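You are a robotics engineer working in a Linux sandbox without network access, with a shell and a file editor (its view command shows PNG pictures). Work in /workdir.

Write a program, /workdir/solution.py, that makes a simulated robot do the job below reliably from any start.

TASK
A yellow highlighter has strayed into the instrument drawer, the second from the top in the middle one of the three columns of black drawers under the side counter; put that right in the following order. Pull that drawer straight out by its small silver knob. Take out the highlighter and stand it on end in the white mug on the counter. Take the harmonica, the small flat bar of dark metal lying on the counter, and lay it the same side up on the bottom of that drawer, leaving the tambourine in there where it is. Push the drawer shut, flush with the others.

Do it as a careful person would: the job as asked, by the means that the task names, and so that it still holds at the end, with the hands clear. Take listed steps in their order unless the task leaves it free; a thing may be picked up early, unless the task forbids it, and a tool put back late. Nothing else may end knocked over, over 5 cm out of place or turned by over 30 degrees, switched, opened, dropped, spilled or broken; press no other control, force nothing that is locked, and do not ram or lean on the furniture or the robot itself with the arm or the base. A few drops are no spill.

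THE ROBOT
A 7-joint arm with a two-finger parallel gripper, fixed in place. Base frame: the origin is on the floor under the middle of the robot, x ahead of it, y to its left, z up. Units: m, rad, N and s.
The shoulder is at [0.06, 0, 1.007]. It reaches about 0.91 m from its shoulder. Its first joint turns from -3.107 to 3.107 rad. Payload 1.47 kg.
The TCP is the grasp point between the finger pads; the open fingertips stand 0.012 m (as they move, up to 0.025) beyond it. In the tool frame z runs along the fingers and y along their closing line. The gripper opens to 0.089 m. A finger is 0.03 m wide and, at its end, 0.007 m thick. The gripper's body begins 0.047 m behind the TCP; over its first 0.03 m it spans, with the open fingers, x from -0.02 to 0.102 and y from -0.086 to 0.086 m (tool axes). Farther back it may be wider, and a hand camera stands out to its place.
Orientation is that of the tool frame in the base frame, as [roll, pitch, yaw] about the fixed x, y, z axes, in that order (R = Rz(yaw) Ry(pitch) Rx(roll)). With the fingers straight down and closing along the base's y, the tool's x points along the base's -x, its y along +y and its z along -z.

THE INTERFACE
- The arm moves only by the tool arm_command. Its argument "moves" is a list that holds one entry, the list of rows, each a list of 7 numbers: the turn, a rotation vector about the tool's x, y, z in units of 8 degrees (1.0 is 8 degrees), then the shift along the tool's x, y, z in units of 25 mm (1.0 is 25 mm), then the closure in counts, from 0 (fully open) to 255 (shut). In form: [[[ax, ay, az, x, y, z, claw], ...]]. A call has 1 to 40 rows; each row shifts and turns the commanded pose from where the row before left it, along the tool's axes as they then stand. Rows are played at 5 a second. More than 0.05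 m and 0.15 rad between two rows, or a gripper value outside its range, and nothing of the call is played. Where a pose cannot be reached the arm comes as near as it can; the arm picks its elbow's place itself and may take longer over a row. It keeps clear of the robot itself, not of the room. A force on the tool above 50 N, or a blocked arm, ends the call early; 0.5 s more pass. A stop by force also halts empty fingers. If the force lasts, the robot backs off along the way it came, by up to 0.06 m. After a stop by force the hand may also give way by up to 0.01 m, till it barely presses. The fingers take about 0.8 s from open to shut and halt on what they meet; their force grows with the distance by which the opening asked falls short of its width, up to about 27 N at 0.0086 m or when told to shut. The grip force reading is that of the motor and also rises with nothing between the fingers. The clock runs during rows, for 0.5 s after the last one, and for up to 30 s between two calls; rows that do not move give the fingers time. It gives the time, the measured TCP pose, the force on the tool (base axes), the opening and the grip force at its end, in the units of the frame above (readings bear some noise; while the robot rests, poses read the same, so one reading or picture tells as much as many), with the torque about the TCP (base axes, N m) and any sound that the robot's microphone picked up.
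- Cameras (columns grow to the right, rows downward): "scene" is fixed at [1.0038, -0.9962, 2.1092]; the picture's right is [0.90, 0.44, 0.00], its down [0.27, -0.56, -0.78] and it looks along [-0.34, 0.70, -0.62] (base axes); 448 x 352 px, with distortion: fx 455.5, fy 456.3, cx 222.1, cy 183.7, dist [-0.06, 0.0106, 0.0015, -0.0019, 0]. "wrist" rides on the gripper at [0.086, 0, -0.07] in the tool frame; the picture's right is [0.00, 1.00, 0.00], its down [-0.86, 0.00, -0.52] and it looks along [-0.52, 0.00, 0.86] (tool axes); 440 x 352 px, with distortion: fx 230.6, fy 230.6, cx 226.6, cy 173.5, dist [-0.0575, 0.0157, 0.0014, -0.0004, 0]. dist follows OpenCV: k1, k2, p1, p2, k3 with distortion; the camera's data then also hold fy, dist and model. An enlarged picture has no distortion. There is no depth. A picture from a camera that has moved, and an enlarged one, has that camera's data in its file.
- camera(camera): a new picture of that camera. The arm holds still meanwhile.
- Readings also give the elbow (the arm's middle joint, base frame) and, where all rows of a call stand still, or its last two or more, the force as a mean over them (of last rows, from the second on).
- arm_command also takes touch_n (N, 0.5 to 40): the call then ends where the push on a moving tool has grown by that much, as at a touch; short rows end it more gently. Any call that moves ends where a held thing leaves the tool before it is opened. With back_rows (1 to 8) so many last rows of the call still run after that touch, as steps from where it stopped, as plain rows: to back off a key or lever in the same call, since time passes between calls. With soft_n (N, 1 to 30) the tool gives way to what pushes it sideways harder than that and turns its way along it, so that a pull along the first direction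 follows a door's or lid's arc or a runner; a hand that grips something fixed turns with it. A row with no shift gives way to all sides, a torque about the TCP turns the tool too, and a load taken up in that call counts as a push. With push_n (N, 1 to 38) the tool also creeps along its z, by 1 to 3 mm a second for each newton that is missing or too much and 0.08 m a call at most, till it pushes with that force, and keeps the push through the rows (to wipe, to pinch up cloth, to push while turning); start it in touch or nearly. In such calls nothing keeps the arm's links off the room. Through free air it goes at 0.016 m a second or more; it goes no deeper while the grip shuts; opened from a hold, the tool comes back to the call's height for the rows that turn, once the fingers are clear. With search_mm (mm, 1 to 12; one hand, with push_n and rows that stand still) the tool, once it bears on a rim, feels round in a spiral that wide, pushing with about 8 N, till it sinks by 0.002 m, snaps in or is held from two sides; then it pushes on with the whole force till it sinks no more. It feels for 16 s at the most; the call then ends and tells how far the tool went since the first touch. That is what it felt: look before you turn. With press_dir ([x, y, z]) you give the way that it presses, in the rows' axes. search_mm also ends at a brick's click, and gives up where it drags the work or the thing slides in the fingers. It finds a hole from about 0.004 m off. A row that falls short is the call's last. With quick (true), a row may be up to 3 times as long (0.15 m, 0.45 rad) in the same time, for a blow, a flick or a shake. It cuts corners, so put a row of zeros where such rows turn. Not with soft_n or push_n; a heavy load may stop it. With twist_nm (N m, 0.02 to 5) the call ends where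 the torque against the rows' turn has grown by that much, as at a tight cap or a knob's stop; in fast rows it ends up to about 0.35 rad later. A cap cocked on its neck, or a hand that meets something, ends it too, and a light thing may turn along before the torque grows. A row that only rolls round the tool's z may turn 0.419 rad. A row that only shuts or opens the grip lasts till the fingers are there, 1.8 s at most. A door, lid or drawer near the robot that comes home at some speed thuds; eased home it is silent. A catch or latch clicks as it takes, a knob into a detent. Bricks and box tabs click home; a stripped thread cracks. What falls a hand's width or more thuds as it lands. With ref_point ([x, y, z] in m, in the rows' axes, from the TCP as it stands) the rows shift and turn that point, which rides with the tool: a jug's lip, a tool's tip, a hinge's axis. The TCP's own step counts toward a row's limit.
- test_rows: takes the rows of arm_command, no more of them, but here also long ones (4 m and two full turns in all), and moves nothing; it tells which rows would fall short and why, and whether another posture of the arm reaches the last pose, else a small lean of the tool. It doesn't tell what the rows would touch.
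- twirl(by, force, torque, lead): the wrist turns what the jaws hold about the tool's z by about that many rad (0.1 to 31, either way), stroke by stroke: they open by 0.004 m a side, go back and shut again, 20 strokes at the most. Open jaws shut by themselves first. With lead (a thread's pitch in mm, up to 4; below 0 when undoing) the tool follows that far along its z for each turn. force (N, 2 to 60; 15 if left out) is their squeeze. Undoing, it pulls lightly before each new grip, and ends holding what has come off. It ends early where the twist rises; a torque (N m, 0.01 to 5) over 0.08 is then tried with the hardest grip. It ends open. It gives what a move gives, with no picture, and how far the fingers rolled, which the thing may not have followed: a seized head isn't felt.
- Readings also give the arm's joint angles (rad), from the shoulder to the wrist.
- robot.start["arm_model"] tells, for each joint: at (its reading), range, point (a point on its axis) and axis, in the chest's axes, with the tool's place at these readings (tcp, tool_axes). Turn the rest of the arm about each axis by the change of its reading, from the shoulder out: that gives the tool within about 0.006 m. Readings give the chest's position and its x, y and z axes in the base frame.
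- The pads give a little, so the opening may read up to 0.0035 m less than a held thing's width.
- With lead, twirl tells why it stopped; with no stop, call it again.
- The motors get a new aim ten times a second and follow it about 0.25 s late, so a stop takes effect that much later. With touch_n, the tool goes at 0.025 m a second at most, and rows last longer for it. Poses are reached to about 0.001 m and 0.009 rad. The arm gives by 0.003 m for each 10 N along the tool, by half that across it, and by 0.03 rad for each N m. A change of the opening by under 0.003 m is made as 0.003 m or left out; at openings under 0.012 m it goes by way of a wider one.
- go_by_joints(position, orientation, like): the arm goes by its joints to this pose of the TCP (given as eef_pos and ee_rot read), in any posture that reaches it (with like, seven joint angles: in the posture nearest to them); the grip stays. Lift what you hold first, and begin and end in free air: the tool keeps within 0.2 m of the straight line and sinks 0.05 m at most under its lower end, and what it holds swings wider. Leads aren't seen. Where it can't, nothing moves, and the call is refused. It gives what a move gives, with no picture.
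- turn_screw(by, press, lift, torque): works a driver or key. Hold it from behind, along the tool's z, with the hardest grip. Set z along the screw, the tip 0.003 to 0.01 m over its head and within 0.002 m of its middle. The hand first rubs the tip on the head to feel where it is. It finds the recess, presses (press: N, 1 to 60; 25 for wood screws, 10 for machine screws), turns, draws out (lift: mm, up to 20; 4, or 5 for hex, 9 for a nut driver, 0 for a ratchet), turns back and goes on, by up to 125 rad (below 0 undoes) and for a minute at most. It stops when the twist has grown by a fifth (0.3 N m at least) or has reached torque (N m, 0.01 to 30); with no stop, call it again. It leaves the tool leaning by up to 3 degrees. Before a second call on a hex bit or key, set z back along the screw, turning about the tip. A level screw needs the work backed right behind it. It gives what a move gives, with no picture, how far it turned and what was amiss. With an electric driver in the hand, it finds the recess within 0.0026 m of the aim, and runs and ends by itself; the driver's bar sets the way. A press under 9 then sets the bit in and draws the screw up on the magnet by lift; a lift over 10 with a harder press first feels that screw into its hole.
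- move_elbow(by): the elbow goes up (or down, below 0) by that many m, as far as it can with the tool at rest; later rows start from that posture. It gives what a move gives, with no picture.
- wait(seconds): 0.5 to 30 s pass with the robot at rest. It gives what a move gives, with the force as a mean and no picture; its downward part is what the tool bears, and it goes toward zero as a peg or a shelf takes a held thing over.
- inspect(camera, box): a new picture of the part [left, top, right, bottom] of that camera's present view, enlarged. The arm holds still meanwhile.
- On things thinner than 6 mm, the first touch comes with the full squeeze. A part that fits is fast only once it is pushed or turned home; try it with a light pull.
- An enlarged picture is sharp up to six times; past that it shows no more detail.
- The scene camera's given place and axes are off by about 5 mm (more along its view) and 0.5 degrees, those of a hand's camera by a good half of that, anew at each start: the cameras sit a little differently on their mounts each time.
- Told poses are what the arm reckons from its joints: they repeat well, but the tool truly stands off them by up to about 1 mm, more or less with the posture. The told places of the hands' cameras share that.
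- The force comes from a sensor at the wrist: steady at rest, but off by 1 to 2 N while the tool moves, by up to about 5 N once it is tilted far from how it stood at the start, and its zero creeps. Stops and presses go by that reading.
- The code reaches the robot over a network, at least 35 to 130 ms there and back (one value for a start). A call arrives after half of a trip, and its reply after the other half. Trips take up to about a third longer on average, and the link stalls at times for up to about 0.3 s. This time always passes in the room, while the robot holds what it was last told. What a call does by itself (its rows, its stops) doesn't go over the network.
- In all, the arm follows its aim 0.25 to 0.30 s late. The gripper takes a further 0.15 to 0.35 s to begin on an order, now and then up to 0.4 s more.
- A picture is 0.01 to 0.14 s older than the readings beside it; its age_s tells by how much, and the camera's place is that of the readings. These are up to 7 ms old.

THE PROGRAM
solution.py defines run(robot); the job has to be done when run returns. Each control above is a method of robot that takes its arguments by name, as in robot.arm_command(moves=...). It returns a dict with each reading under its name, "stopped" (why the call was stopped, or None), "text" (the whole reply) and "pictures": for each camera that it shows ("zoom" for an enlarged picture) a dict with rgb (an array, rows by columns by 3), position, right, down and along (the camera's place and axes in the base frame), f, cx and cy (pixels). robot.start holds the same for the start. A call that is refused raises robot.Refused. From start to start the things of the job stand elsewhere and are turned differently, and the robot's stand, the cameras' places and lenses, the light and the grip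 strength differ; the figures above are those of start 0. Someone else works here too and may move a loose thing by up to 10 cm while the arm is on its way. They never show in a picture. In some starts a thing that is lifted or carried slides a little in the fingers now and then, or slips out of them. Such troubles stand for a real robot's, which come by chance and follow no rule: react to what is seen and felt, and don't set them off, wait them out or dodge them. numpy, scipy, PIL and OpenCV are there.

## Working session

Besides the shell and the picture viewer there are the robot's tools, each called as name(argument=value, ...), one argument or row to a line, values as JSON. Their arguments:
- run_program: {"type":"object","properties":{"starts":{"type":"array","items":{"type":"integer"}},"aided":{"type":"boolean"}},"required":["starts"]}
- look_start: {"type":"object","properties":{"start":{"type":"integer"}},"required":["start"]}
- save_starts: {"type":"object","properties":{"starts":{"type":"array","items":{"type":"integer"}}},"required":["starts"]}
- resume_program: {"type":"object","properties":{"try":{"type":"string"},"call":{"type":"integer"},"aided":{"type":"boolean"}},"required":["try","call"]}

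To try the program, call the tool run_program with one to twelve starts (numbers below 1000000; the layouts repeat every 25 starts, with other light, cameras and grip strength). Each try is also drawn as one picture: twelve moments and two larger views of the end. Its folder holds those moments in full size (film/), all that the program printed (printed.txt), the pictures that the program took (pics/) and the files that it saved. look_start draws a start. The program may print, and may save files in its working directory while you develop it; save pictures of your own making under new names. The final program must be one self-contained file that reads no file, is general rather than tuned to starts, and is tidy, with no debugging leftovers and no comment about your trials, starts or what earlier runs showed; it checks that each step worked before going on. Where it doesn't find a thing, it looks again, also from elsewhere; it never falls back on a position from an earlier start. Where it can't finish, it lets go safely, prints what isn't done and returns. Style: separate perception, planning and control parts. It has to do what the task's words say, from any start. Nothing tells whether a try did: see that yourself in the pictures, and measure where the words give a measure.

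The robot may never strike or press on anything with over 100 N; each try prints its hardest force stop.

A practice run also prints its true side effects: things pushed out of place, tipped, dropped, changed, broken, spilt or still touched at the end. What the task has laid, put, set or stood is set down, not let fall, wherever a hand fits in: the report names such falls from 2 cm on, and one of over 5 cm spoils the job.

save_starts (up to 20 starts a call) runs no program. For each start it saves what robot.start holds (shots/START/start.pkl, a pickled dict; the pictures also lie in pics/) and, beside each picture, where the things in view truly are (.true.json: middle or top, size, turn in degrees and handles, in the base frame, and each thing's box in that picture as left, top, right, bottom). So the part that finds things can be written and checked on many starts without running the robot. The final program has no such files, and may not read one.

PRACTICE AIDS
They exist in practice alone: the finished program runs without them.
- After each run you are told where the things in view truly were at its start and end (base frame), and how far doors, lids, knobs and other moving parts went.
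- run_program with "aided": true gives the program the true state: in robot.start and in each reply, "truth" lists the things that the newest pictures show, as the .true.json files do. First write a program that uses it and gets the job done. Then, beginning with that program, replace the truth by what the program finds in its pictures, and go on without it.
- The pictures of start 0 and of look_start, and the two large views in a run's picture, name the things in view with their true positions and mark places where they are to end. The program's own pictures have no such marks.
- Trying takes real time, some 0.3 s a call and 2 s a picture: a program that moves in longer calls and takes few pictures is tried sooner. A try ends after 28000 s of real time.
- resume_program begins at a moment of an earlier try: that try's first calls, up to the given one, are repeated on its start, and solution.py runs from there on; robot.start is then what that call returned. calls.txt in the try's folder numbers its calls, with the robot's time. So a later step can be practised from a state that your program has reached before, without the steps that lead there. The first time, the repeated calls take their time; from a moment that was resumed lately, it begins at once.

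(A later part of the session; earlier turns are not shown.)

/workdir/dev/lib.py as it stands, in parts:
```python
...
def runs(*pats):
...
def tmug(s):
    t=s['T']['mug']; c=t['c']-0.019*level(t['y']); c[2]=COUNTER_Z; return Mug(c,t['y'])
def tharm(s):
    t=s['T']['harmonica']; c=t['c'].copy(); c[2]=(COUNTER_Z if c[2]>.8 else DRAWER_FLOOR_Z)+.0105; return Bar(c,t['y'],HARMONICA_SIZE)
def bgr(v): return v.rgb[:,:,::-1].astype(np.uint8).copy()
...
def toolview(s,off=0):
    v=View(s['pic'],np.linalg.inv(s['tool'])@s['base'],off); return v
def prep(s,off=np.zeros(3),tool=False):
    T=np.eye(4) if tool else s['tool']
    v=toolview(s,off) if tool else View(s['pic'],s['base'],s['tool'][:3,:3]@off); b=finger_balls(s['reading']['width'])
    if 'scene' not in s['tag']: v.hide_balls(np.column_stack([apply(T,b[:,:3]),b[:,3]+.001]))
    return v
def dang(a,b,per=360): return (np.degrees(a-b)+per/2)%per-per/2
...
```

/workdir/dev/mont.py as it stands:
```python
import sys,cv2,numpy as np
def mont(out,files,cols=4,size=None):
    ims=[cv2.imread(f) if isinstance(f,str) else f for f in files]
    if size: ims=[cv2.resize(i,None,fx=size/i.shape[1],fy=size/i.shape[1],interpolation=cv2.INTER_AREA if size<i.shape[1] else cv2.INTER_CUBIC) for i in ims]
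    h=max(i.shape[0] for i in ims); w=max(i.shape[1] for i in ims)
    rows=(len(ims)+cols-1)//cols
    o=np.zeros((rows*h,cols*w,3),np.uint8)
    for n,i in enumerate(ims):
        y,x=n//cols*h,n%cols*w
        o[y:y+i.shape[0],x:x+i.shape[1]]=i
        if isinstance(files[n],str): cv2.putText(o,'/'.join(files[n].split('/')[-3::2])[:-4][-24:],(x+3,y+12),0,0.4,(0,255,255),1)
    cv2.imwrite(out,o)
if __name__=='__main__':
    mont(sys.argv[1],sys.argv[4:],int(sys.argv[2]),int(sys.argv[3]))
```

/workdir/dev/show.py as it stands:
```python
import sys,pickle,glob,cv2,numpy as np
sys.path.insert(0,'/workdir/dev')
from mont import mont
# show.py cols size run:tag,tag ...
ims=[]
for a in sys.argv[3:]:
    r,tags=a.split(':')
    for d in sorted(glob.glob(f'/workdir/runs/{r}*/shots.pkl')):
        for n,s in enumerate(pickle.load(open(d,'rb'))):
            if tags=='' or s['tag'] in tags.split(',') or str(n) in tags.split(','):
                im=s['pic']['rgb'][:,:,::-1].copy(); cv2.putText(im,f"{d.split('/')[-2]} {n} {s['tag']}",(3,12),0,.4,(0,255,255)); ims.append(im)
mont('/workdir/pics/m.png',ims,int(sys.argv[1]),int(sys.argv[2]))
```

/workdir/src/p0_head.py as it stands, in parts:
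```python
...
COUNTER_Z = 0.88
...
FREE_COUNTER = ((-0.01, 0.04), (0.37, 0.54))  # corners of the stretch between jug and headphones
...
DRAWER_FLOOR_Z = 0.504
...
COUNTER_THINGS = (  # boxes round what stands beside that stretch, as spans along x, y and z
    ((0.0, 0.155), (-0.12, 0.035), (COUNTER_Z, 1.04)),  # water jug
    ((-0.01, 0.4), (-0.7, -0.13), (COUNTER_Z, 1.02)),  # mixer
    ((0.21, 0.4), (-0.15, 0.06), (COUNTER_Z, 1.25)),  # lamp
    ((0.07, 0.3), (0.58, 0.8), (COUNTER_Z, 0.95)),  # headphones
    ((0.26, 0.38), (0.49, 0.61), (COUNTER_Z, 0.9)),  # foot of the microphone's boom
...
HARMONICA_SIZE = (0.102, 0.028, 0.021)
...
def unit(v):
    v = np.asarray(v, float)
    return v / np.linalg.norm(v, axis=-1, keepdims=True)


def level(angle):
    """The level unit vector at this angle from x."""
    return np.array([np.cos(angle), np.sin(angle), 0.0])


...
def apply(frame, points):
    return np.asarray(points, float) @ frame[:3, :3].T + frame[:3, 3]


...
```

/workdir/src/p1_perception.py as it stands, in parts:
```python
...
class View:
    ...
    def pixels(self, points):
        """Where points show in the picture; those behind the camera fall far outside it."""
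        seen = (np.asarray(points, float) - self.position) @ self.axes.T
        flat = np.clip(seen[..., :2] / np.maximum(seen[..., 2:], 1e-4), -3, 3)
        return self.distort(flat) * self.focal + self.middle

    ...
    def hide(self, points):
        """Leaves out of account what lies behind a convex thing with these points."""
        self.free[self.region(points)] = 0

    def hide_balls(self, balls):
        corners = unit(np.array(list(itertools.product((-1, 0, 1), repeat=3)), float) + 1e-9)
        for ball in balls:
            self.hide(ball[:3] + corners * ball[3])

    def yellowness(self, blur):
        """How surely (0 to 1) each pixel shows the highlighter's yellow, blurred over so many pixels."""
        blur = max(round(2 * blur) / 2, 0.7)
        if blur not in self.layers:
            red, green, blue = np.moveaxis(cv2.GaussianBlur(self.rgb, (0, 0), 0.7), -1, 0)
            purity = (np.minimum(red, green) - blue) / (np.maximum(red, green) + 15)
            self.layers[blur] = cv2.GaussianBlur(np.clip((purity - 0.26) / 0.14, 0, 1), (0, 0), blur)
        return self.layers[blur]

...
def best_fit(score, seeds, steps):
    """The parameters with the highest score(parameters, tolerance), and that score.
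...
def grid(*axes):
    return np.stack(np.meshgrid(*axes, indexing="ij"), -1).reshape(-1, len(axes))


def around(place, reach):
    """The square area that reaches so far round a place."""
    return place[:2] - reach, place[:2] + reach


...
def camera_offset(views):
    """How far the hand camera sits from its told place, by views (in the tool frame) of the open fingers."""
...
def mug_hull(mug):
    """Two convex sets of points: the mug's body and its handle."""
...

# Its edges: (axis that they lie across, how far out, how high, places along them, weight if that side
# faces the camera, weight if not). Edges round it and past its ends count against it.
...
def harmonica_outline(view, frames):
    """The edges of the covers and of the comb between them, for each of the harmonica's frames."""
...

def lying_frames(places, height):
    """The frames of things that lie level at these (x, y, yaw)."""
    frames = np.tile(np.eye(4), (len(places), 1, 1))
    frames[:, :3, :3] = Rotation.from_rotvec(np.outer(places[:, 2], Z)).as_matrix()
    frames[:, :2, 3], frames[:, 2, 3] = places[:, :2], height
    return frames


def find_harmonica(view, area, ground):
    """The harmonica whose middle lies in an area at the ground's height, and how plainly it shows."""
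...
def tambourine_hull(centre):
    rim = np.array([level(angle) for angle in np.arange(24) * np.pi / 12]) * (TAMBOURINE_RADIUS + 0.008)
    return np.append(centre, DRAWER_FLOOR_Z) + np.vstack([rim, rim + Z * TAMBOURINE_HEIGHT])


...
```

View /workdir/start0/pics/000_scene.png

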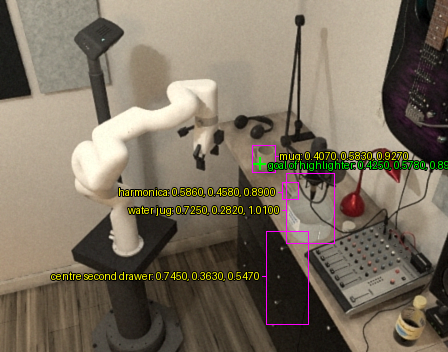

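```bash
cd /workdir && ls runs/012_start37 && cat runs/012_start37/printed.txt | head -30; python3 dev/show.py 6 300 012_start37: && cat runs/012_start37/log.txt | grep -v LEG | cut -c1-200 | head -120
```

```text
calls.txt
film
film.png
log.txt
pics
printed.txt
shots.pkl
solution.py
TRUTH mug [0.2114 0.4009 0.927 ] 110 0
TRUTH harmonica [0.082  0.1329 0.89  ] 79 0
choices 6 0.03
 route 2 0.0 0.58
   t=6.8 p [-0.0906  0.2959  1.3407] z [0.67 0.72 0.16] F [0.3 0.1 0.1] w 0.0889 0.0 q [ 0.57 -0.56 -0.03  2.25  1.8   1.09 -1.  ]  
   t=13.3 p [-0.2514  0.0214  0.8998] z [ 0.48 -0.   -0.88] F [ 0.2 -0.1  0.2] w 0.0889 0.1 q [ 1.54 -0.71 -1.2   2.42  2.4  -0.65  0.02]  
choices 30 0.2
 route 3 0.5 1.12
   t=20.1 p [-0.0814 -0.0825  1.0038] z [ 0.86 -0.12 -0.5 ] F [0.  0.  0.3] w 0.0889 0.1 q [ 1.68 -0.65 -1.34  2.39  0.96 -0.14 -0.86]  
   t=25.6 p [-0.0131  0.326   1.1272] z [ 0.53  0.66 -0.53] F [0.1 0.1 0. ] w 0.0889 0.0 q [ 2.15 -0.69 -1.14  2.22  0.16  0.46 -1.75]  
   t=29.9 p [-0.0005  0.276   1.1503] z [ 0.31 -0.01 -0.95] F [-0.  -0.1  0.2] w 0.0889 0.1 q [ 2.6  -0.36 -1.44  1.6  -0.49  1.3  -2.7 ]  
choices 6 0.06
 route 2 0 0.17
   t=32.0 p [-0.0129  0.2481  1.1981] z [ 0.36 -0.24 -0.9 ] F [-0.2  0.4  0. ] w 0.0889 0.1 q [ 2.36 -0.18 -1.26  1.55 -0.52  1.37 -2.31]  
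   t=34.1 p [0.0508 0.3417 1.1354] z [ 0.21 -0.23 -0.95] F [-0.2  0.5 -0.1] w 0.0889 0.0 q [ 1.78  0.59 -1.14  1.14  0.3   1.49 -2.35]  
   t=36.0 p [0.0512 0.3411 1.1361] z [ 0.21 -0.23 -0.95] F [-0.  -0.1  0.3] w 0.04 0.0 q [ 1.78  0.59 -1.14  1.14  0.3   1.5  -2.35]  
== open
choices 18 0.47
 route 2 0.45 1.69
   t=43.2 p [-0.2239  0.185   0.8258] z [ 0.11  0.6  -0.79] F [ 0.1  0.1 -0.1] w 0.04 0.0 q [ 2.14  0.18 -1.86  2.6   0.92  1.09 -1.38]  
   t=50.3 p [-0.057  -0.0016  0.6221] z [ 0.75 -0.01 -0.66] F [-0.  -0.3  0. ] w 0.04 0.1 q [ 2.61 -1.15 -2.44  1.92  2.7   0.28 -0.68]  
   t=52.1 p [-0.0122  0.0006  0.583 ] z [ 0.75  0.   -0.66] F [ 0.1 -0.1  0.2] w 0.04 0.1 q [ 2.76 -1.3  -2.48  1.68  2.7   0.24 -0.66]  
   t=53.5 p [-0.0124  0.0001  0.583 ] z [ 0.75 -0.   -0.66] F [-0.6 -1.3  0.3] w 0.0158 28.3 q [ 2.76 -1.3  -2.48  1.68  2.7   0.24 -0.66]  
   t=57.8 p [-0.2635  0.0004  0.5831] z [ 0.76  0.   -0.66] F [ 2.  -1.   3.6] w 0.0158 27.8 q [ 2.06 -1.15 -2.52  2.31  2.22  0.37 -0.69]  
   t=60.1 p [-0.2722  0.0004  0.5831] z [ 0.75 -0.   -0.66] F [ 1.3 -1.6  4.1] w 0.0158 27.8 q [ 2.04 -1.15 -2.53  2.33  2.19  0.37 -0.69] stopped in row 8: the force on the tool changed by as much as
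   t=61.6 p [-0.2721 -0.0003  0.5816] z [ 0.75  0.   -0.66] F [ 0.2 -0.2  0.3] w 0.0403 0.1 q [ 2.04 -1.15 -2.53  2.32  2.19  0.36 -0.68]  
   t=62.8 p [-0.3168  0.0007  0.622 ] z [ 0.75 -0.   -0.67] F [ 0.4 -0.1  0.1] w 0.0403 0.0 q [ 1.84 -1.01 -2.45  2.48  2.06  0.3  -0.59]  
choices 6 0.02
 route 2 0.0 0.34
   t=67.8 p [-0.3499 -0.1701  0.8589] z [ 0.47 -0.42 -0.78] F [ 0.1 -0.3  0.1] w 0.0403 0.2 q [ 1.7   0.17 -2.01  2.6   1.73  0.35 -0.98]  
   t=71.9 p [-0.1206  0.0502  0.739 ] z [ 0.29  0.   -0.96] F [ 0.4  0.1 -0.1] w 0.0403 0.0 q [ 2.64 -0.94 -1.97  2.12  1.77 -0.72 -2.43]  
TRUTH highlighter [-0.0827  0.0912  0.512 ] -90 90
TRUTH highlighter cap [-0.0339  0.0919  0.511 ] -90 90
TRUTH tambourine [-0.0255 -0.0594  0.528 ] -90 0
== highlighter
choices 30 0.2
 route 2 0.41 0.45
   t=76.7 p [-0.1794 -0.1527  1.1049] z [ 0.4  -0.89 -0.2 ] F [ 0.3 -0.1 -0.5] w 0.0403 0.1 q [ 1.84 -0.19 -1.41  2.43  1.01 -1.03 -1.57]  
REPLAN
 route 3 0.41 1.26
   t=80.2 p [-0.0741  0.054   1.0886] z [ 0.67 -0.67 -0.32] F [-0.1 -0.1  0. ] w 0.0403 0.1 q [ 2.06 -0.13 -1.11  2.39  1.31 -0.98 -1.59]  
   t=83.3 p [-0.1566 -0.0538  0.8393] z [ 0.26 -0.62 -0.74] F [-0.1 -0.2  0.1] w 0.0403 0.0 q [ 1.5   0.53 -0.95  2.48  1.38 -0.22 -1.1 ]  
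   t=86.2 p [-0.1179  0.0911  0.6181] z [ 0.15  0.   -0.99] F [0.1 0.1 0. ] w 0.0403 0.1 q [ 0.5   0.75  0.08  2.27  0.78 -0.03 -1.03]  
held [[ 0.9888 -0.      0.1494  0.0408]
 [-0.     -1.      0.     -0.    ]
 [ 0.1494 -0.     -0.9888  0.0266]
 [ 0.      0.      0.      1.    ]]
   t=88.2 p [-0.1186  0.0903  0.5419] z [ 0.15  0.01 -0.99] F [ 0.   0.  -0.1] w 0.0403 0.0 q [ 0.35  1.02  0.21  2.13  0.72 -0.18 -1.07]  
   t=89.7 p [-0.1193  0.0911  0.533 ] z [ 0.15  0.   -0.99] F [ 0.1 -0.1  0. ] w 0.0403 0.0 q [ 0.37  1.05  0.2   2.11  0.72 -0.19 -1.06]  
   t=91.1 p [-0.1194  0.0912  0.5328] z [ 0.15  0.   -0.99] F [-0.1 -0.1  0.3] w 0.0155 28.0 q [ 0.37  1.05  0.2   2.11  0.72 -0.19 -1.06]  
   t=93.5 p [-0.1196  0.0907  0.6163] z [ 0.15  0.   -0.99] F [ 0.1 -0.1 -0.2] w 0.0155 27.9 q [ 0.48  0.75  0.1   2.28  0.74 -0.04 -1.  ]  
TRUTH highlighter [-0.0834  0.0919  0.596 ] -89 90
TRUTH highlighter cap [-0.0346  0.094   0.595 ] -89 90
choices 52 0.42
 route 4 0.02 0.81
   t=96.9 p [-0.1356  0.1133  0.7788] z [ 0.18  0.13 -0.97] F [ 0.5  0.4 -0.4] w 0.0155 27.8 q [ 0.33  0.16  0.16  2.52  0.45  0.35 -1.61]  
   t=99.7 p [-0.1426  0.138   0.9559] z [-0.01  0.22 -0.98] F [ 0.2 -0.1 -0.1] w 0.0155 27.7 q [ 0.31 -0.12  0.14  2.2   0.24  1.15 -2.32]  
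   t=102.2 p [-0.073   0.1888  1.1057] z [ 0.28 -0.24 -0.93] F [ 0.1  0.1 -0.3] w 0.0155 27.9 q [ 0.42 -0.27  0.34  2.02 -0.17  1.08 -2.39]  
   t=105.6 p [0.179  0.3905 1.1041] z [ 0.59 -0.12 -0.8 ] F [0.1 0.1 0.3] w 0.0155 27.9 q [ 0.76  0.58  0.49  1.16 -0.71  0.97 -2.34]  
TRUTH highlighter [0.169  0.3939 1.063 ] 37 136
TRUTH highlighter cap [0.1358 0.4002 1.027 ] 37 136
   t=108.2 p [0.1981 0.3866 1.1014] z [ 0.97 -0.21 -0.15] F [0.1 0.1 0.1] w 0.0155 27.6 q [ 0.98  0.44  0.11  1.56 -2.03  0.58 -1.01]  
TRUTH highlighter [0.2178 0.3833 1.065 ] 27 180
TRUTH highlighter cap [0.2178 0.3818 1.017 ] 27 180
   t=112.9 p [0.1984 0.3876 1.0025] z [ 0.97 -0.21 -0.15] F [0.  0.  0.2] w 0.0155 27.5 q [ 1.    0.56  0.11  1.62 -2.23  0.69 -0.76]  
   t=116.6 p [0.1984 0.3872 0.9913] z [ 0.97 -0.2  -0.15] F [ 0.4 -0.2  1.1] w 0.0155 27.5 q [ 1.    0.58  0.11  1.63 -2.26  0.71 -0.72] stopped in row 15: the force on the tool changed by as much as 
stand miss [ 0.0002 -0.0001 -0.0022]
TRUTH highlighter [0.2185 0.384  0.955 ] 27 180
TRUTH highlighter cap [0.2192 0.3833 0.907 ] 27 180
   t=118.3 p [0.1984 0.3872 0.9913] z [ 0.97 -0.2  -0.15] F [0.1 0.  0.2] w 0.0396 0.0 q [ 1.    0.58  0.11  1.63 -2.26  0.71 -0.72]  
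   t=123.4 p [0.1778 0.3911 1.1025] z [ 0.59 -0.13 -0.79] F [ 0.2 -0.1  0.1] w 0.0396 0.1 q [ 0.79  0.57  0.46  1.16 -0.7   0.96 -2.34]  
HL [0.2178 0.3847 0.955 ] 180
== harmonica
   t=124.7 p [0.178  0.391  1.1025] z [ 0.59 -0.13 -0.79] F [ 0.2 -0.1  0.2] w 0.0457 0.2 q [ 0.79  0.57  0.46  1.16 -0.7   0.96 -2.34]  
skew 0 0.046
   t=125.8 p [0.178  0.391  1.1025] z [ 0.59 -0.13 -0.79] F [0.3 0.  0.2] w 0.0457 0.0 q [ 0.79  0.57  0.46  1.16 -0.7   0.96 -2.34]  
choices 38 0.29
 route 1 2.28 0.34
   t=130.0 p [0.0911 0.186  0.979 ] z [-0.11 -0.55 -0.83] F [0.1 0.  0.1] w 0.0457 0.0 q [ 0.87  0.78  0.11  0.96 -0.64  1.64 -1.18]  
held [[-0.8253 -0.     -0.5646 -0.    ]
 [-0.      1.     -0.      0.    ]
 [ 0.5646  0.     -0.8253  0.0245]
 [ 0.      0.      0.      1.    ]]
   t=131.8 p [0.0856 0.1517 0.9188] z [-0.11 -0.55 -0.83] F [0.3 0.4 0.4] w 0.0457 0.2 q [ 0.8   0.75  0.11  1.17 -0.65  1.45 -1.12]  
   t=133.3 p [0.085  0.1464 0.9108] z [-0.11 -0.55 -0.83] F [0.1 0.1 0.1] w 0.0457 0.1 q [ 0.79  0.75  0.1   1.2  -0.65  1.43 -1.11]  
   t=134.7 p [0.085  0.1464 0.9109] z [-0.11 -0.55 -0.83] F [0.  0.1 0.2] w 0.0281 27.9 q [ 0.79  0.75  0.1   1.2  -0.65  1.43 -1.11]  
   t=136.9 p [0.0914 0.1858 0.9777] z [-0.11 -0.55 -0.83] F [ 0.2  0.1 -1.3] w 0.0281 27.6 q [ 0.87  0.78  0.11  0.96 -0.64  1.64 -1.18]  
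TRUTH harmonica [0.0891 0.1725 0.958 ] 80 0
choices 6 0.14
 route 4 0.66 1.4
   t=140.5 p [-0.0587  0.1624  0.9835] z [-0.11 -0.57 -0.82] F [ 0.1 -0.1 -0.5] w 0.0281 28.0 q [ 0.85  0.18  0.07  1.85 -0.61  1.38 -0.36]  
   t=145.1 p [-0.1036  0.1324  0.9647] z [ 0.35  0.18 -0.92] F [ 0.1  0.1 -0.6] w 0.0281 28.0 q [ 0.61 -0.24 -0.13  2.41  0.39  0.72  0.28]  
   t=148.5 p [-0.1088  0.1276  0.806 ] z [ 0.49  0.39 -0.78] F [ 0.1  0.  -0.6] w 0.0281 27.7 q [ 0.57  0.15 -0.18  2.48  1.38  0.61  0.44]  
   t=151.4 p [-0.048   0.091   0.6878] z [ 0.57 -0.   -0.82] F [-0.1 -0.1 -0.5] w 0.0281 28.0 q [ 0.71  0.64 -0.16  2.12  2.38  0.28  0.63]  
TRUTH harmonica [-0.0332  0.0912  0.668 ] -180 0
Bar(centre=array([-0.035 ,  0.09  ,  0.5175]), yaw=np.float64(0.0), size=(0.102, 0.028, 0.021))
   t=154.6 p [-0.0483  0.0883  0.5464] z [ 0.57  0.   -0.82] F [ 0.1  0.2 -0.7] w 0.0281 28.1 q [ 0.74  1.07 -0.22  1.89  2.59  0.49  0.48]  
   t=157.8 p [-0.049   0.09    0.5349] z [ 0.57  0.   -0.82] F [-0.2  0.4  0.7] w 0.0281 28.3 q [ 0.75  1.1  -0.22  1.87  2.62  0.49  0.47] stopped in row 13: the force on the tool changed by as much 
lay miss [-0.0002  0.     -0.0028]
   t=159.0 p [-0.0491  0.0901  0.5349] z [ 0.56 -0.   -0.83] F [-0.1  0.1  0.3] w 0.0439 0.0 q [ 0.75  1.1  -0.22  1.87  2.62  0.49  0.47]  
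   t=161.1 p [-0.0492  0.0899  0.6876] z [ 0.56 -0.   -0.83] F [-0.  -0.1  0.2] w 0.0439 0.0 q [ 0.69  0.64 -0.15  2.12  2.38  0.28  0.61]  
TRUTH harmonica [-0.0339  0.0905  0.514 ] -180 0
== shut
choices 12 0.21
 route 2 0.48 0.31
   t=164.5 p [-0.3087 -0.0182  0.7426] z [ 0.35 -0.25 -0.9 ] F [-0.  -0.1  0. ] w 0.0439 0.1 q [ 0.66  0.18 -0.55  2.66  2.43  0.15  0.12]  
   t=166.4 p [-0.309  -0.0007  0.6303] z [ 0.64 -0.   -0.77] F [0.1 0.1 0.3] w 0.0439 0.0 q [ 0.33  0.7  -0.49  2.62  2.19  1.01  0.13]  
   t=168.2 p [-0.2712  0.0006  0.5834] z [ 0.65  0.   -0.76] F [-0.1 -0.   0.1] w 0.0439 0.1 q [ 0.33  0.88 -0.38  2.47  2.33  1.03  0.12]  
   t=170.2 p [-0.271  -0.0005  0.5836] z [ 0.65 -0.   -0.76] F [ 0.1 -2.9  0.3] w 0.0155 27.7 q [ 0.33  0.88 -0.38  2.47  2.33  1.02  0.12]  
   t=174.4 p [-0.0219 -0.0006  0.5839] z [ 0.64 -0.   -0.77] F [-1.5 -1.3  3.1] w 0.0155 28.3 q [ 0.52  1.03 -0.19  1.81  2.37  0.51  0.53]  
   t=177.5 p [-0.011  -0.0004  0.5838] z [ 0.64 -0.   -0.77] F [-0.8 -1.1  0.6] w 0.0155 27.9 q [ 0.52  1.04 -0.18  1.78  2.35  0.49  0.55] stopped in row 12: the force on the tool changed by as much 
   t=178.7 p [-0.0111 -0.0001  0.5829] z [ 0.64  0.   -0.77] F [-0.1  0.1  0.2] w 0.0403 0.1 q [ 0.52  1.04 -0.18  1.78  2.35  0.5   0.55]  
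   t=180.0 p [-0.0498  0.0004  0.6298] z [ 0.64  0.   -0.76] F [-0.1  0.4  0.3] w 0.0403 0.0 q [ 0.5   0.85 -0.19  2.    2.32  0.53  0.51]  
TRUTH harmonica [0.2256 0.0912 0.514 ] -180 0
```

View /workdir/pics/m.png

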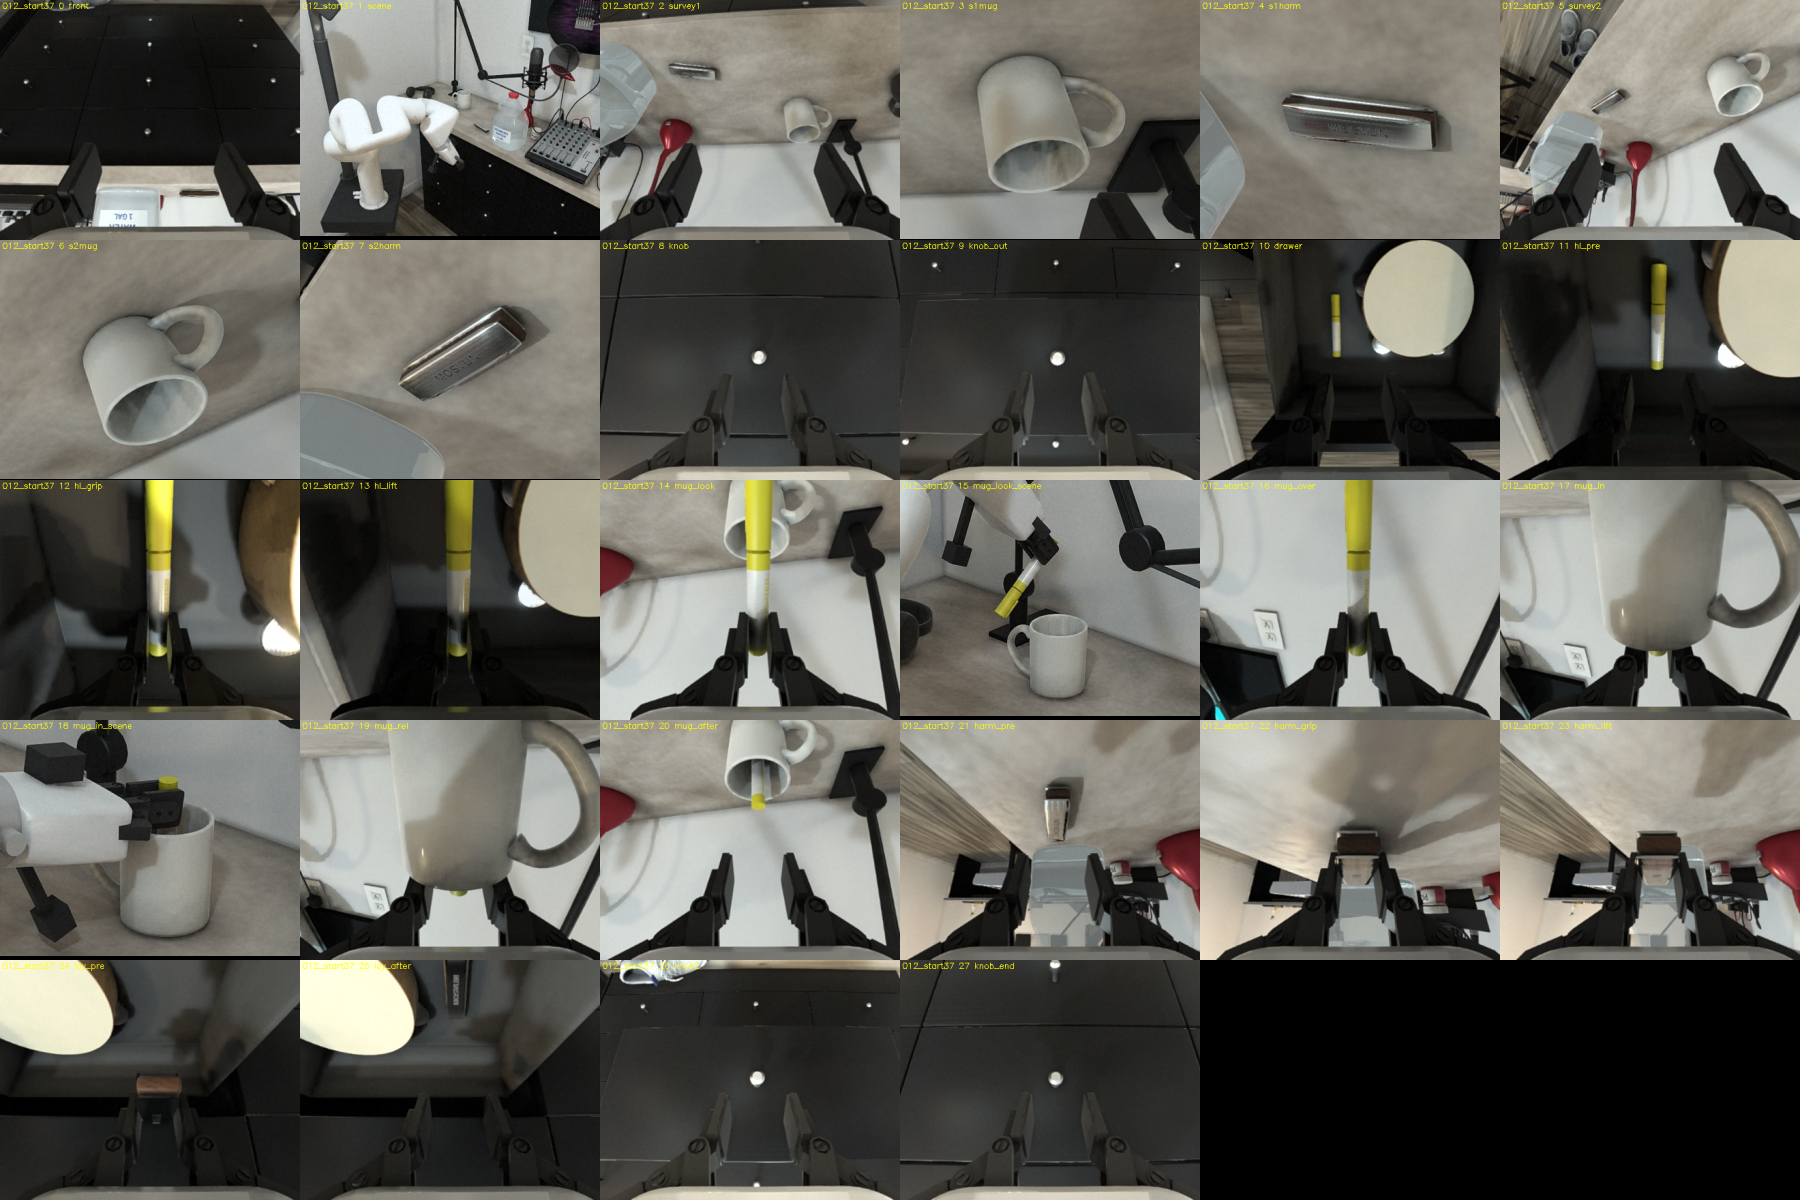

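```bash
cd /workdir && cat dev/t21.py; cat dev/mont.py; nproc; time python3 dev/t21.py 2>&1 | cut -c1-260
```

```text
from lib import *
def hideall(v,m=None):
    for sp in COUNTER_THINGS: v.hide(grid(*[np.linspace(*x,4) for x in sp]))
    if m:
        for hull in mug_hull(m): v.hide(hull)
    return v
for r,S in runs('009','011','012'):
    if 'lay_pre' not in S: continue
    t0=time.time(); off=camera_offset([toolview(S['front'])]); out=f"{r[4:]:8}"
    c,p=find_tambourine(prep(S['drawer'],off),((-.12,-.08),(.08,.08))); out+=f" tam{np.linalg.norm(c-(-.026,-.06))*1000:.0f} {p:.2f}"
    for tag,o in (('knob',0),('knob2',.26),('knob2',.24)):
        k,p=find_knob(prep(S[tag],off),o); out+=f" k{(k-(-(.26 if o else 0),0,KNOB_Z))[:2]*1000}{p:.2f}"
    m0=tmug(S['s1mug']); V=[prep(S[t],off) for t in ('s1mug','s2mug')]; f,p=find_mug(V[0],around(m0.foot,.015)); out+=f" mug {p:.2f} han {dang(find_handle(V[:1],f),m0.handle_yaw):.0f} {find_handle.best:.2f} {dang(find_handle(V,f),m0.handle_yaw):.0f} {find_handle.best:.2f}"
    for tag in ('survey1','s1harm','survey2','s2harm','harm_pre'):
        h0=tharm(S[tag]); h,p=find_harmonica(hideall(prep(S[tag],off),m0),FREE_COUNTER if tag[0]!='s' or tag[1]=='u' else around(h0.centre,.04),COUNTER_Z); out+=f" H{np.linalg.norm(h.centre-h0.centre)*1000:.0f} {p:.2f}/{best_fit.rival:.2f}".replace('0.','.')
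    h0=tharm(S['lay_after']); v=prep(S['lay_after'],off); v.hide(tambourine_hull(c))
    h,p=find_harmonica(v,((-.19,-.16),(.05,.16)),DRAWER_FLOOR_Z); out+=f" laid{np.linalg.norm(h.centre-h0.centre)*1000:.0f} {p:.2f}/{best_fit.rival:.2f}"
    print(out.replace('  ',' '))
import sys,cv2,numpy as np
def mont(out,files,cols=4,size=None):
    ims=[cv2.imread(f) if isinstance(f,str) else f for f in files]
    if size: ims=[cv2.resize(i,None,fx=size/i.shape[1],fy=size/i.shape[1],interpolation=cv2.INTER_AREA if size<i.shape[1] else cv2.INTER_CUBIC) for i in ims]
    h=max(i.shape[0] for i in ims); w=max(i.shape[1] for i in ims)
    rows=(len(ims)+cols-1)//cols
    o=np.zeros((rows*h,cols*w,3),np.uint8)
    for n,i in enumerate(ims):
        y,x=n//cols*h,n%cols*w
        o[y:y+i.shape[0],x:x+i.shape[1]]=i
        if isinstance(files[n],str): cv2.putText(o,'/'.join(files[n].split('/')[-3::2])[:-4][-24:],(x+3,y+12),0,0.4,(0,255,255),1)
    cv2.imwrite(out,o)
if __name__=='__main__':
    mont(sys.argv[1],sys.argv[4:],int(sys.argv[2]),int(sys.argv[3]))
2
start1  tam4 0.51 k[0.4 0.4]0.56 k[ 1.8 -0. ]0.56 k[10.4 0.1]0.54 mug 0.32 han -4 0.21 -4 0.35 H3 .26/.06 H3 .34/.09 H1 .34/.07 H2 .37/.09 H1 .36/.06 laid1 0.29/0.09
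start0  tam5 0.53 k[5.1 0.4]0.56 k[5.7 0.1]0.57 k[9.7 0.1]0.56 mug 0.32 han -2 0.07 -2 0.11 H1 .26/.02 H0 .36/-.03 H5 .13/.09 H2 .32/-.03 H1 .22/.16 laid2 0.35/0.07
start2  tam6 0.54 k[-0.  1.2]0.56 k[2.5 0.5]0.49 k[2.9 0.5]0.46 mug 0.24 han -3 0.32 -3 0.14 H3 .24/.03 H3 .35/-.08 H21 .19/.05 H1 .34/-.06 H3 .12/.10 laid4 0.17/0.07
start3  tam6 0.54 k[-0.  0.1]0.56 k[-0.1 -0.1]0.56 k[-0.3 -0.1]0.52 mug 0.28 han 34 0.06 -2 0.06 H2 .27/.03 H3 .35/-.04 H2 .15/.08 H3 .24/-.04 H195 .20/.16 laid1 0.20/0.05
start35 tam3 0.51 k[-2.4 -0.1]0.55 k[-2.9 -0.6]0.57 k[-2.9 -0.6]0.53 mug 0.32 han 4 0.22 4 0.47 H1 .29/.06 H1 .37/-.03 H1 .31/.07 H2 .40/.02 H0 .29/.11 laid1 0.40/0.08
start36 tam5 0.52 k[ 6.6 -1.1]0.56 k[-0.3 -1.9]0.58 k[13.9 -1.9]0.54 mug 0.24 han -154 0.08 -1 0.19 H8 .06/.01 H4 .16/.01 H6 .18/.09 H2 .26/.05 H1 .27/.13 laid2 0.40/0.09
start5  tam7 0.51 k[-1.4 0.4]0.57 k[-0. -0.]0.57 k[ 0.4 -0. ]0.53 mug 0.28 han -2 0.28 -2 0.31 H2 .17/.06 H1 .38/.01 H4 .29/.11 H4 .35/-.00 H0 .25/.10 laid2 0.36/0.14
start6  tam4 0.53 k[-3.1 0.1]0.56 k[-1. -0.5]0.58 k[-1. -0.5]0.54 mug 0.26 han -1 0.24 -1 0.33 H3 .27/.05 H4 .36/-.12 H5 .25/.08 H4 .33/-.02 H2 .23/.20 laid2 0.22/0.06
start8  tam4 0.51 k[-1.  0.5]0.55 k[-2.5 -0.1]0.57 k[-2.6 -0.1]0.53 mug 0.31 han 173 0.03 167 0.08 H2 .26/.04 H2 .31/-1.00 H1 .27/.07 H3 .35/-.07 H3 .19/.16 laid14 0.23/0.06
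start34 tam3 0.53 k[-2.6 -0.2]0.52 k[-2.4 0.3]0.57 k[-2.5 0.3]0.53 mug 0.33 han 114 0.07 3 0.28 H2 .15/.08 H3 .19/.02 H2 .16/.07 H3 .25/-1.00 H1 .22/.15 laid1 0.28/0.12
start37 tam6 0.51 k[-0. -0.]0.55 k[-1. -0.9]0.57 k[-1. -0.9]0.53 mug 0.31 han -5 0.17 -5 0.30 H2 .21/.04 H2 .30/-.04 H5 .17/.05 H1 .38/-.00 H2 .17/.05 laid1 0.19/0.07
start38 tam5 0.56 k[-2.4 -0. ]0.52 k[-2.8 -1.6]0.53 k[-2.8 -1.6]0.49 mug 0.28 han 32 0.03 -4 0.05 H1 .28/.06 H0 .32/-.00 H2 .18/.04 H0 .23/.04 H1 .31/.17 laid1 0.40/0.14
start39 tam5 0.53 k[-0. -0.4]0.55 k[-0. -0.4]0.56 k[ 3.7 -0.5]0.52 mug 0.33 han -1 0.08 -1 0.27 H2 .23/.01 H2 .31/-.04 H228 .08/.07 H2 .21/-.04 H1 .25/.14 laid1 0.28/0.10
real	2m30.920s
user	2m28.872s
sys	0m1.859s
```

```bash
cd /workdir && cat > dev/t22.py <<'EOF'
from lib import *
ims=[]
for r,S in runs('009','011','012'):
    if 'lay_pre' not in S: continue
    s=S['harm_pre']; off=camera_offset([toolview(S['front'])]); v=prep(s,off); h=tharm(s)
    o=harmonica_outline(v,lying_frames(np.array([[*h.centre[:2],h.yaw]]),h.centre[2]))
    c=v.pixels(h.centre).astype(int); im=bgr(v); im[v.free==0]=im[v.free==0]//2+np.uint8([0,0,60])
    x0,y0=max(0,c[0]-60),max(0,c[1]-75); crop=cv2.resize(im[y0:y0+150,x0:x0+120],None,fx=3,fy=3,interpolation=cv2.INTER_CUBIC)
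    for p,w in zip(v.pixels(o[0][0]),o[2][0]):
        if abs(w)>.01: cv2.circle(crop,(int((p[0]-x0+.5)*3),int((p[1]-y0+.5)*3)),1,(0,255,0) if w>0 else (0,0,255),-1)
    cv2.putText(crop,r,(3,12),0,.5,(0,255,255)); ims.append(crop)
mont('/workdir/pics/m.png',ims,5,None)
EOF
python3 dev/t22.py
```

```text
(no output)
```

View /workdir/pics/m.png

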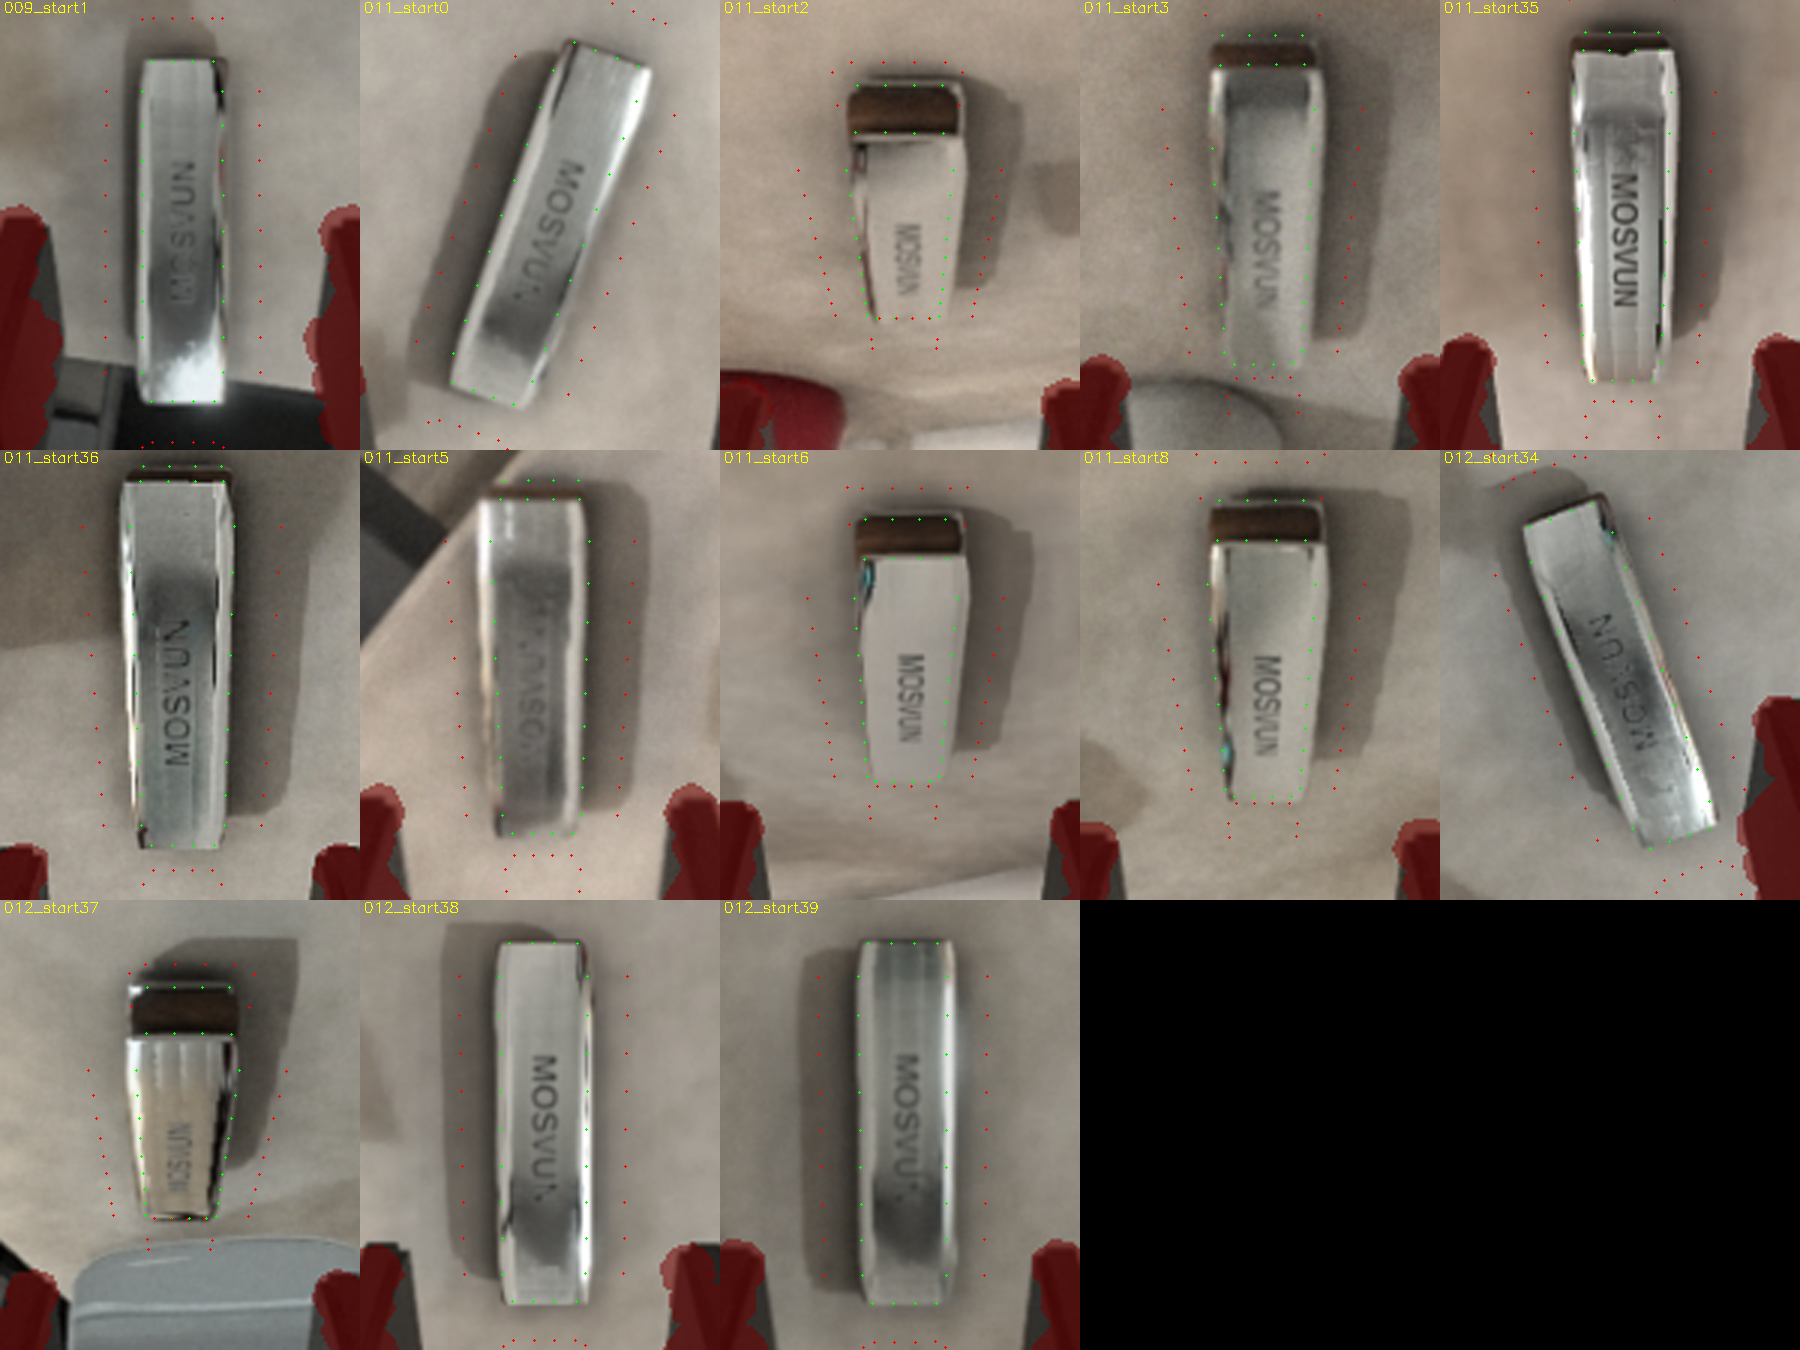

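```bash
cd /workdir && python3 - <<'EOF'
import re
p='src/p1_perception.py'; s=open(p).read()
old=s[s.index("# Its edges: (axis that"):s.index("def lying_frames")]
new='''# Its edges: (axis that they lie across, how far out, how high, places along them, weights). The weights
# hold where that side faces away from the camera, is seen edge-on, and faces it. Edges round the
# harmonica and past its ends count against it.
ACROSS, ALONG, PAST = np.linspace(-0.009, 0.009, 4), np.linspace(-0.04, 0.04, 9), (-0.07, -0.061, 0.061, 0.07)
HARMONICA_EDGES = (
    (0, 0.049, 0.006, ACROSS, (1.5, 1.5, 1.5)),
    (0, 0.051, -0.005, ACROSS, (0, 0, 1)),
    (0, 0.063, 0.0, ACROSS, (-0.8, -0.8, -0.8)),
    (1, 0.0115, 0.009, ALONG, (1, 0, 0)),
    (1, 0.0135, 0.005, ALONG, (0, 1, 1)),
    (1, 0.0135, -0.005, ALONG, (0, 0, 0.7)),
    (1, 0.022, 0.009, ALONG, (-0.4, -0.4, 0)),
    (1, 0.022, -0.01, ALONG, (0, 0, -0.4)),
    (1, 0.0115, 0.009, PAST, (-1.5, 0, 0)),
    (1, 0.0135, 0.003, PAST, (0, -1.5, -1.5)),
)


def harmonica_outline(view, frames):
    """The edges of the covers and of the comb between them, for each of the harmonica's frames."""
    eye = np.einsum("nab,na->nb", frames[:, :3, :3], view.position - frames[:, :3, 3])
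    points, tangents, weights = [], [], []
    for (axis, out, height, spread, (away, edge_on, toward)), sign in itertools.product(HARMONICA_EDGES, (-1, 1)):
        normal, tangent = sign * np.eye(3)[axis], np.eye(3)[1 - axis]
        slope = (eye @ normal - HARMONICA_SIZE[axis] / 2) / eye[:, 2].clip(0.01)
        weight = np.interp(slope, (-0.45, -0.15, 0, 0.2), (away, edge_on, edge_on, toward))
        points.append(normal * out + Z * height + np.outer(spread, tangent))
        tangents.append(np.tile(tangent, (len(spread), 1)))
        weights.append(np.outer(weight, np.ones(len(spread))))
    rotations = frames[:, :3, :3].transpose(0, 2, 1)
    return (np.vstack(points) @ rotations + frames[:, None, :3, 3], np.vstack(tangents) @ rotations,
            np.hstack(weights))


'''
s=s.replace(old,new)
old=s[s.index("    def hide_balls"):s.index("    def yellowness")]
new='''    def hide_balls(self, balls):
        """The same for a thing that is covered by balls (x, y, z, radius)."""
        spokes = unit(grid(*[(-1, 0, 1)] * 3) + 1e-9)
        self.hide((balls[:, None, :3] + spokes * balls[:, None, 3:]).reshape(-1, 3))

'''
s=s.replace(old,new)
open(p,'w').write(s)
p='dev/lib.py'; s=open(p).read()
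s=s.replace("    if 'scene' not in s['tag']: v.hide_balls(np.column_stack([apply(T,b[:,:3]),b[:,3]+.001]))","    if 'scene' not in s['tag']:\n        for f in np.split(b,2): v.hide_balls(np.column_stack([apply(T,f[:,:3]),f[:,3]+.002]))")
open(p,'w').write(s)
EOF
cat > dev/t23.py <<'EOF'
from lib import *
def hideall(v,m=None):
    for sp in COUNTER_THINGS: v.hide(grid(*[np.linspace(*x,4) for x in sp]))
    if m:
        for hull in mug_hull(m): v.hide(hull)
    return v
rng=np.random.default_rng(0)
for r,S in runs('009','011','012'):
    if 'lay_pre' not in S: continue
    off=camera_offset([toolview(S['front'])]); out=f"{r[4:]:8}"; m0=tmug(S['s1mug'])
    for tag in ('survey1','s1harm','survey2','s2harm','harm_pre'):
        h0=tharm(S[tag]); t=time.time(); h,p=find_harmonica(hideall(prep(S[tag],off),m0),FREE_COUNTER if tag[1]=='u' else around(h0.centre+rng.uniform(-.01,.01,3),.04),COUNTER_Z); out+=f" H{np.linalg.norm(h.centre-h0.centre)*1000:.0f},{dang(h.yaw,h0.yaw,180):.0f} {p:.2f}/{best_fit.rival:.2f}".replace('0.','.')
    h,p=find_harmonica(hideall(prep(S[tag],off),m0),around(h0.centre+level(h0.yaw+np.pi/2)*.08,.04),COUNTER_Z); out+=f" none {p:.2f}"
    h0=tharm(S['lay_after']); v=prep(S['lay_after'],off); v.hide(tambourine_hull((-.026,-.06)))
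    h,p=find_harmonica(v,((-.19,-.16),(.05,.16)),DRAWER_FLOOR_Z); out+=f" laid{np.linalg.norm(h.centre-h0.centre)*1000:.0f} {p:.2f}/{best_fit.rival:.2f}"
    print(out.replace('  ',' '))
EOF
time python3 dev/t23.py
```

```text
start1  H3,2 .26/.06 H4,1 .34/.03 H1,-1 .34/.07 H3,-0 .36/.07 H2,3 .28/.05 none 0.04 laid1 0.29/0.08
start0  H1,2 .26/.02 H1,1 .35/-.07 H5,-3 .13/.09 H2,0 .31/-.07 H2,1 .27/-.04 none 0.11 laid1 0.30/0.08
start2  H3,2 .24/.03 H3,-0 .35/-.07 H21,1 .19/.05 H1,-1 .32/-.07 H1,-0 .18/-.07 none -0.02 laid5 0.17/0.07
start3  H2,-2 .27/.03 H3,1 .35/-.04 H2,-0 .17/.08 H3,-1 .24/-.06 H1,-0 .14/-.08 none -0.02 laid2 0.18/0.05
start35 H1,1 .29/.06 H1,0 .37/-.03 H1,1 .31/.07 H2,1 .39/.02 H1,1 .31/-.05 none -0.05 laid1 0.39/0.08
start36 H8,-15 .06/.01 H4,-4 .16/.01 H6,-1 .18/.09 H2,-0 .27/.07 H2,-1 .35/.00 none 0.10 laid2 0.34/0.09
start5  H2,-1 .17/.04 H1,-0 .39/.01 H4,-0 .31/.12 H3,1 .33/.03 H3,-2 .27/-.04 none 0.18 laid2 0.38/0.14
start6  H3,1 .27/.05 H4,1 .36/-1.00 H5,2 .25/.08 H3,1 .33/-.00 H3,0 .20/-.08 none -0.02 laid2 0.17/0.06
start8  H2,0 .26/.04 H2,-3 .31/-.02 H1,-1 .27/.07 H3,-1 .35/-.04 H1,-1 .23/-.11 none -0.04 laid4 0.20/0.04
start34 H2,-1 .15/.07 H3,-1 .16/.02 H2,-1 .16/.07 H2,-1 .25/-1.00 H1,0 .28/-.05 none 0.04 laid2 0.22/0.12
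start37 H2,-2 .21/.04 H2,-0 .29/-.03 H5,-1 .17/.05 H1,1 .39/-.03 H1,-2 .15/-.08 none -0.01 laid1 0.20/0.06
start38 H1,2 .28/.06 H1,0 .32/.01 H1,2 .16/.04 H0,1 .12/-.09 H1,0 .36/-.04 none -0.00 laid1 0.36/0.15
start39 H2,-1 .23/.02 H2,-2 .31/-.06 H228,56 .08/.07 H3,-0 .19/-.04 H1,-0 .29/-.05 none -0.02 laid5 0.24/0.09
real	1m51.114s
user	1m49.260s
sys	0m1.924s
```

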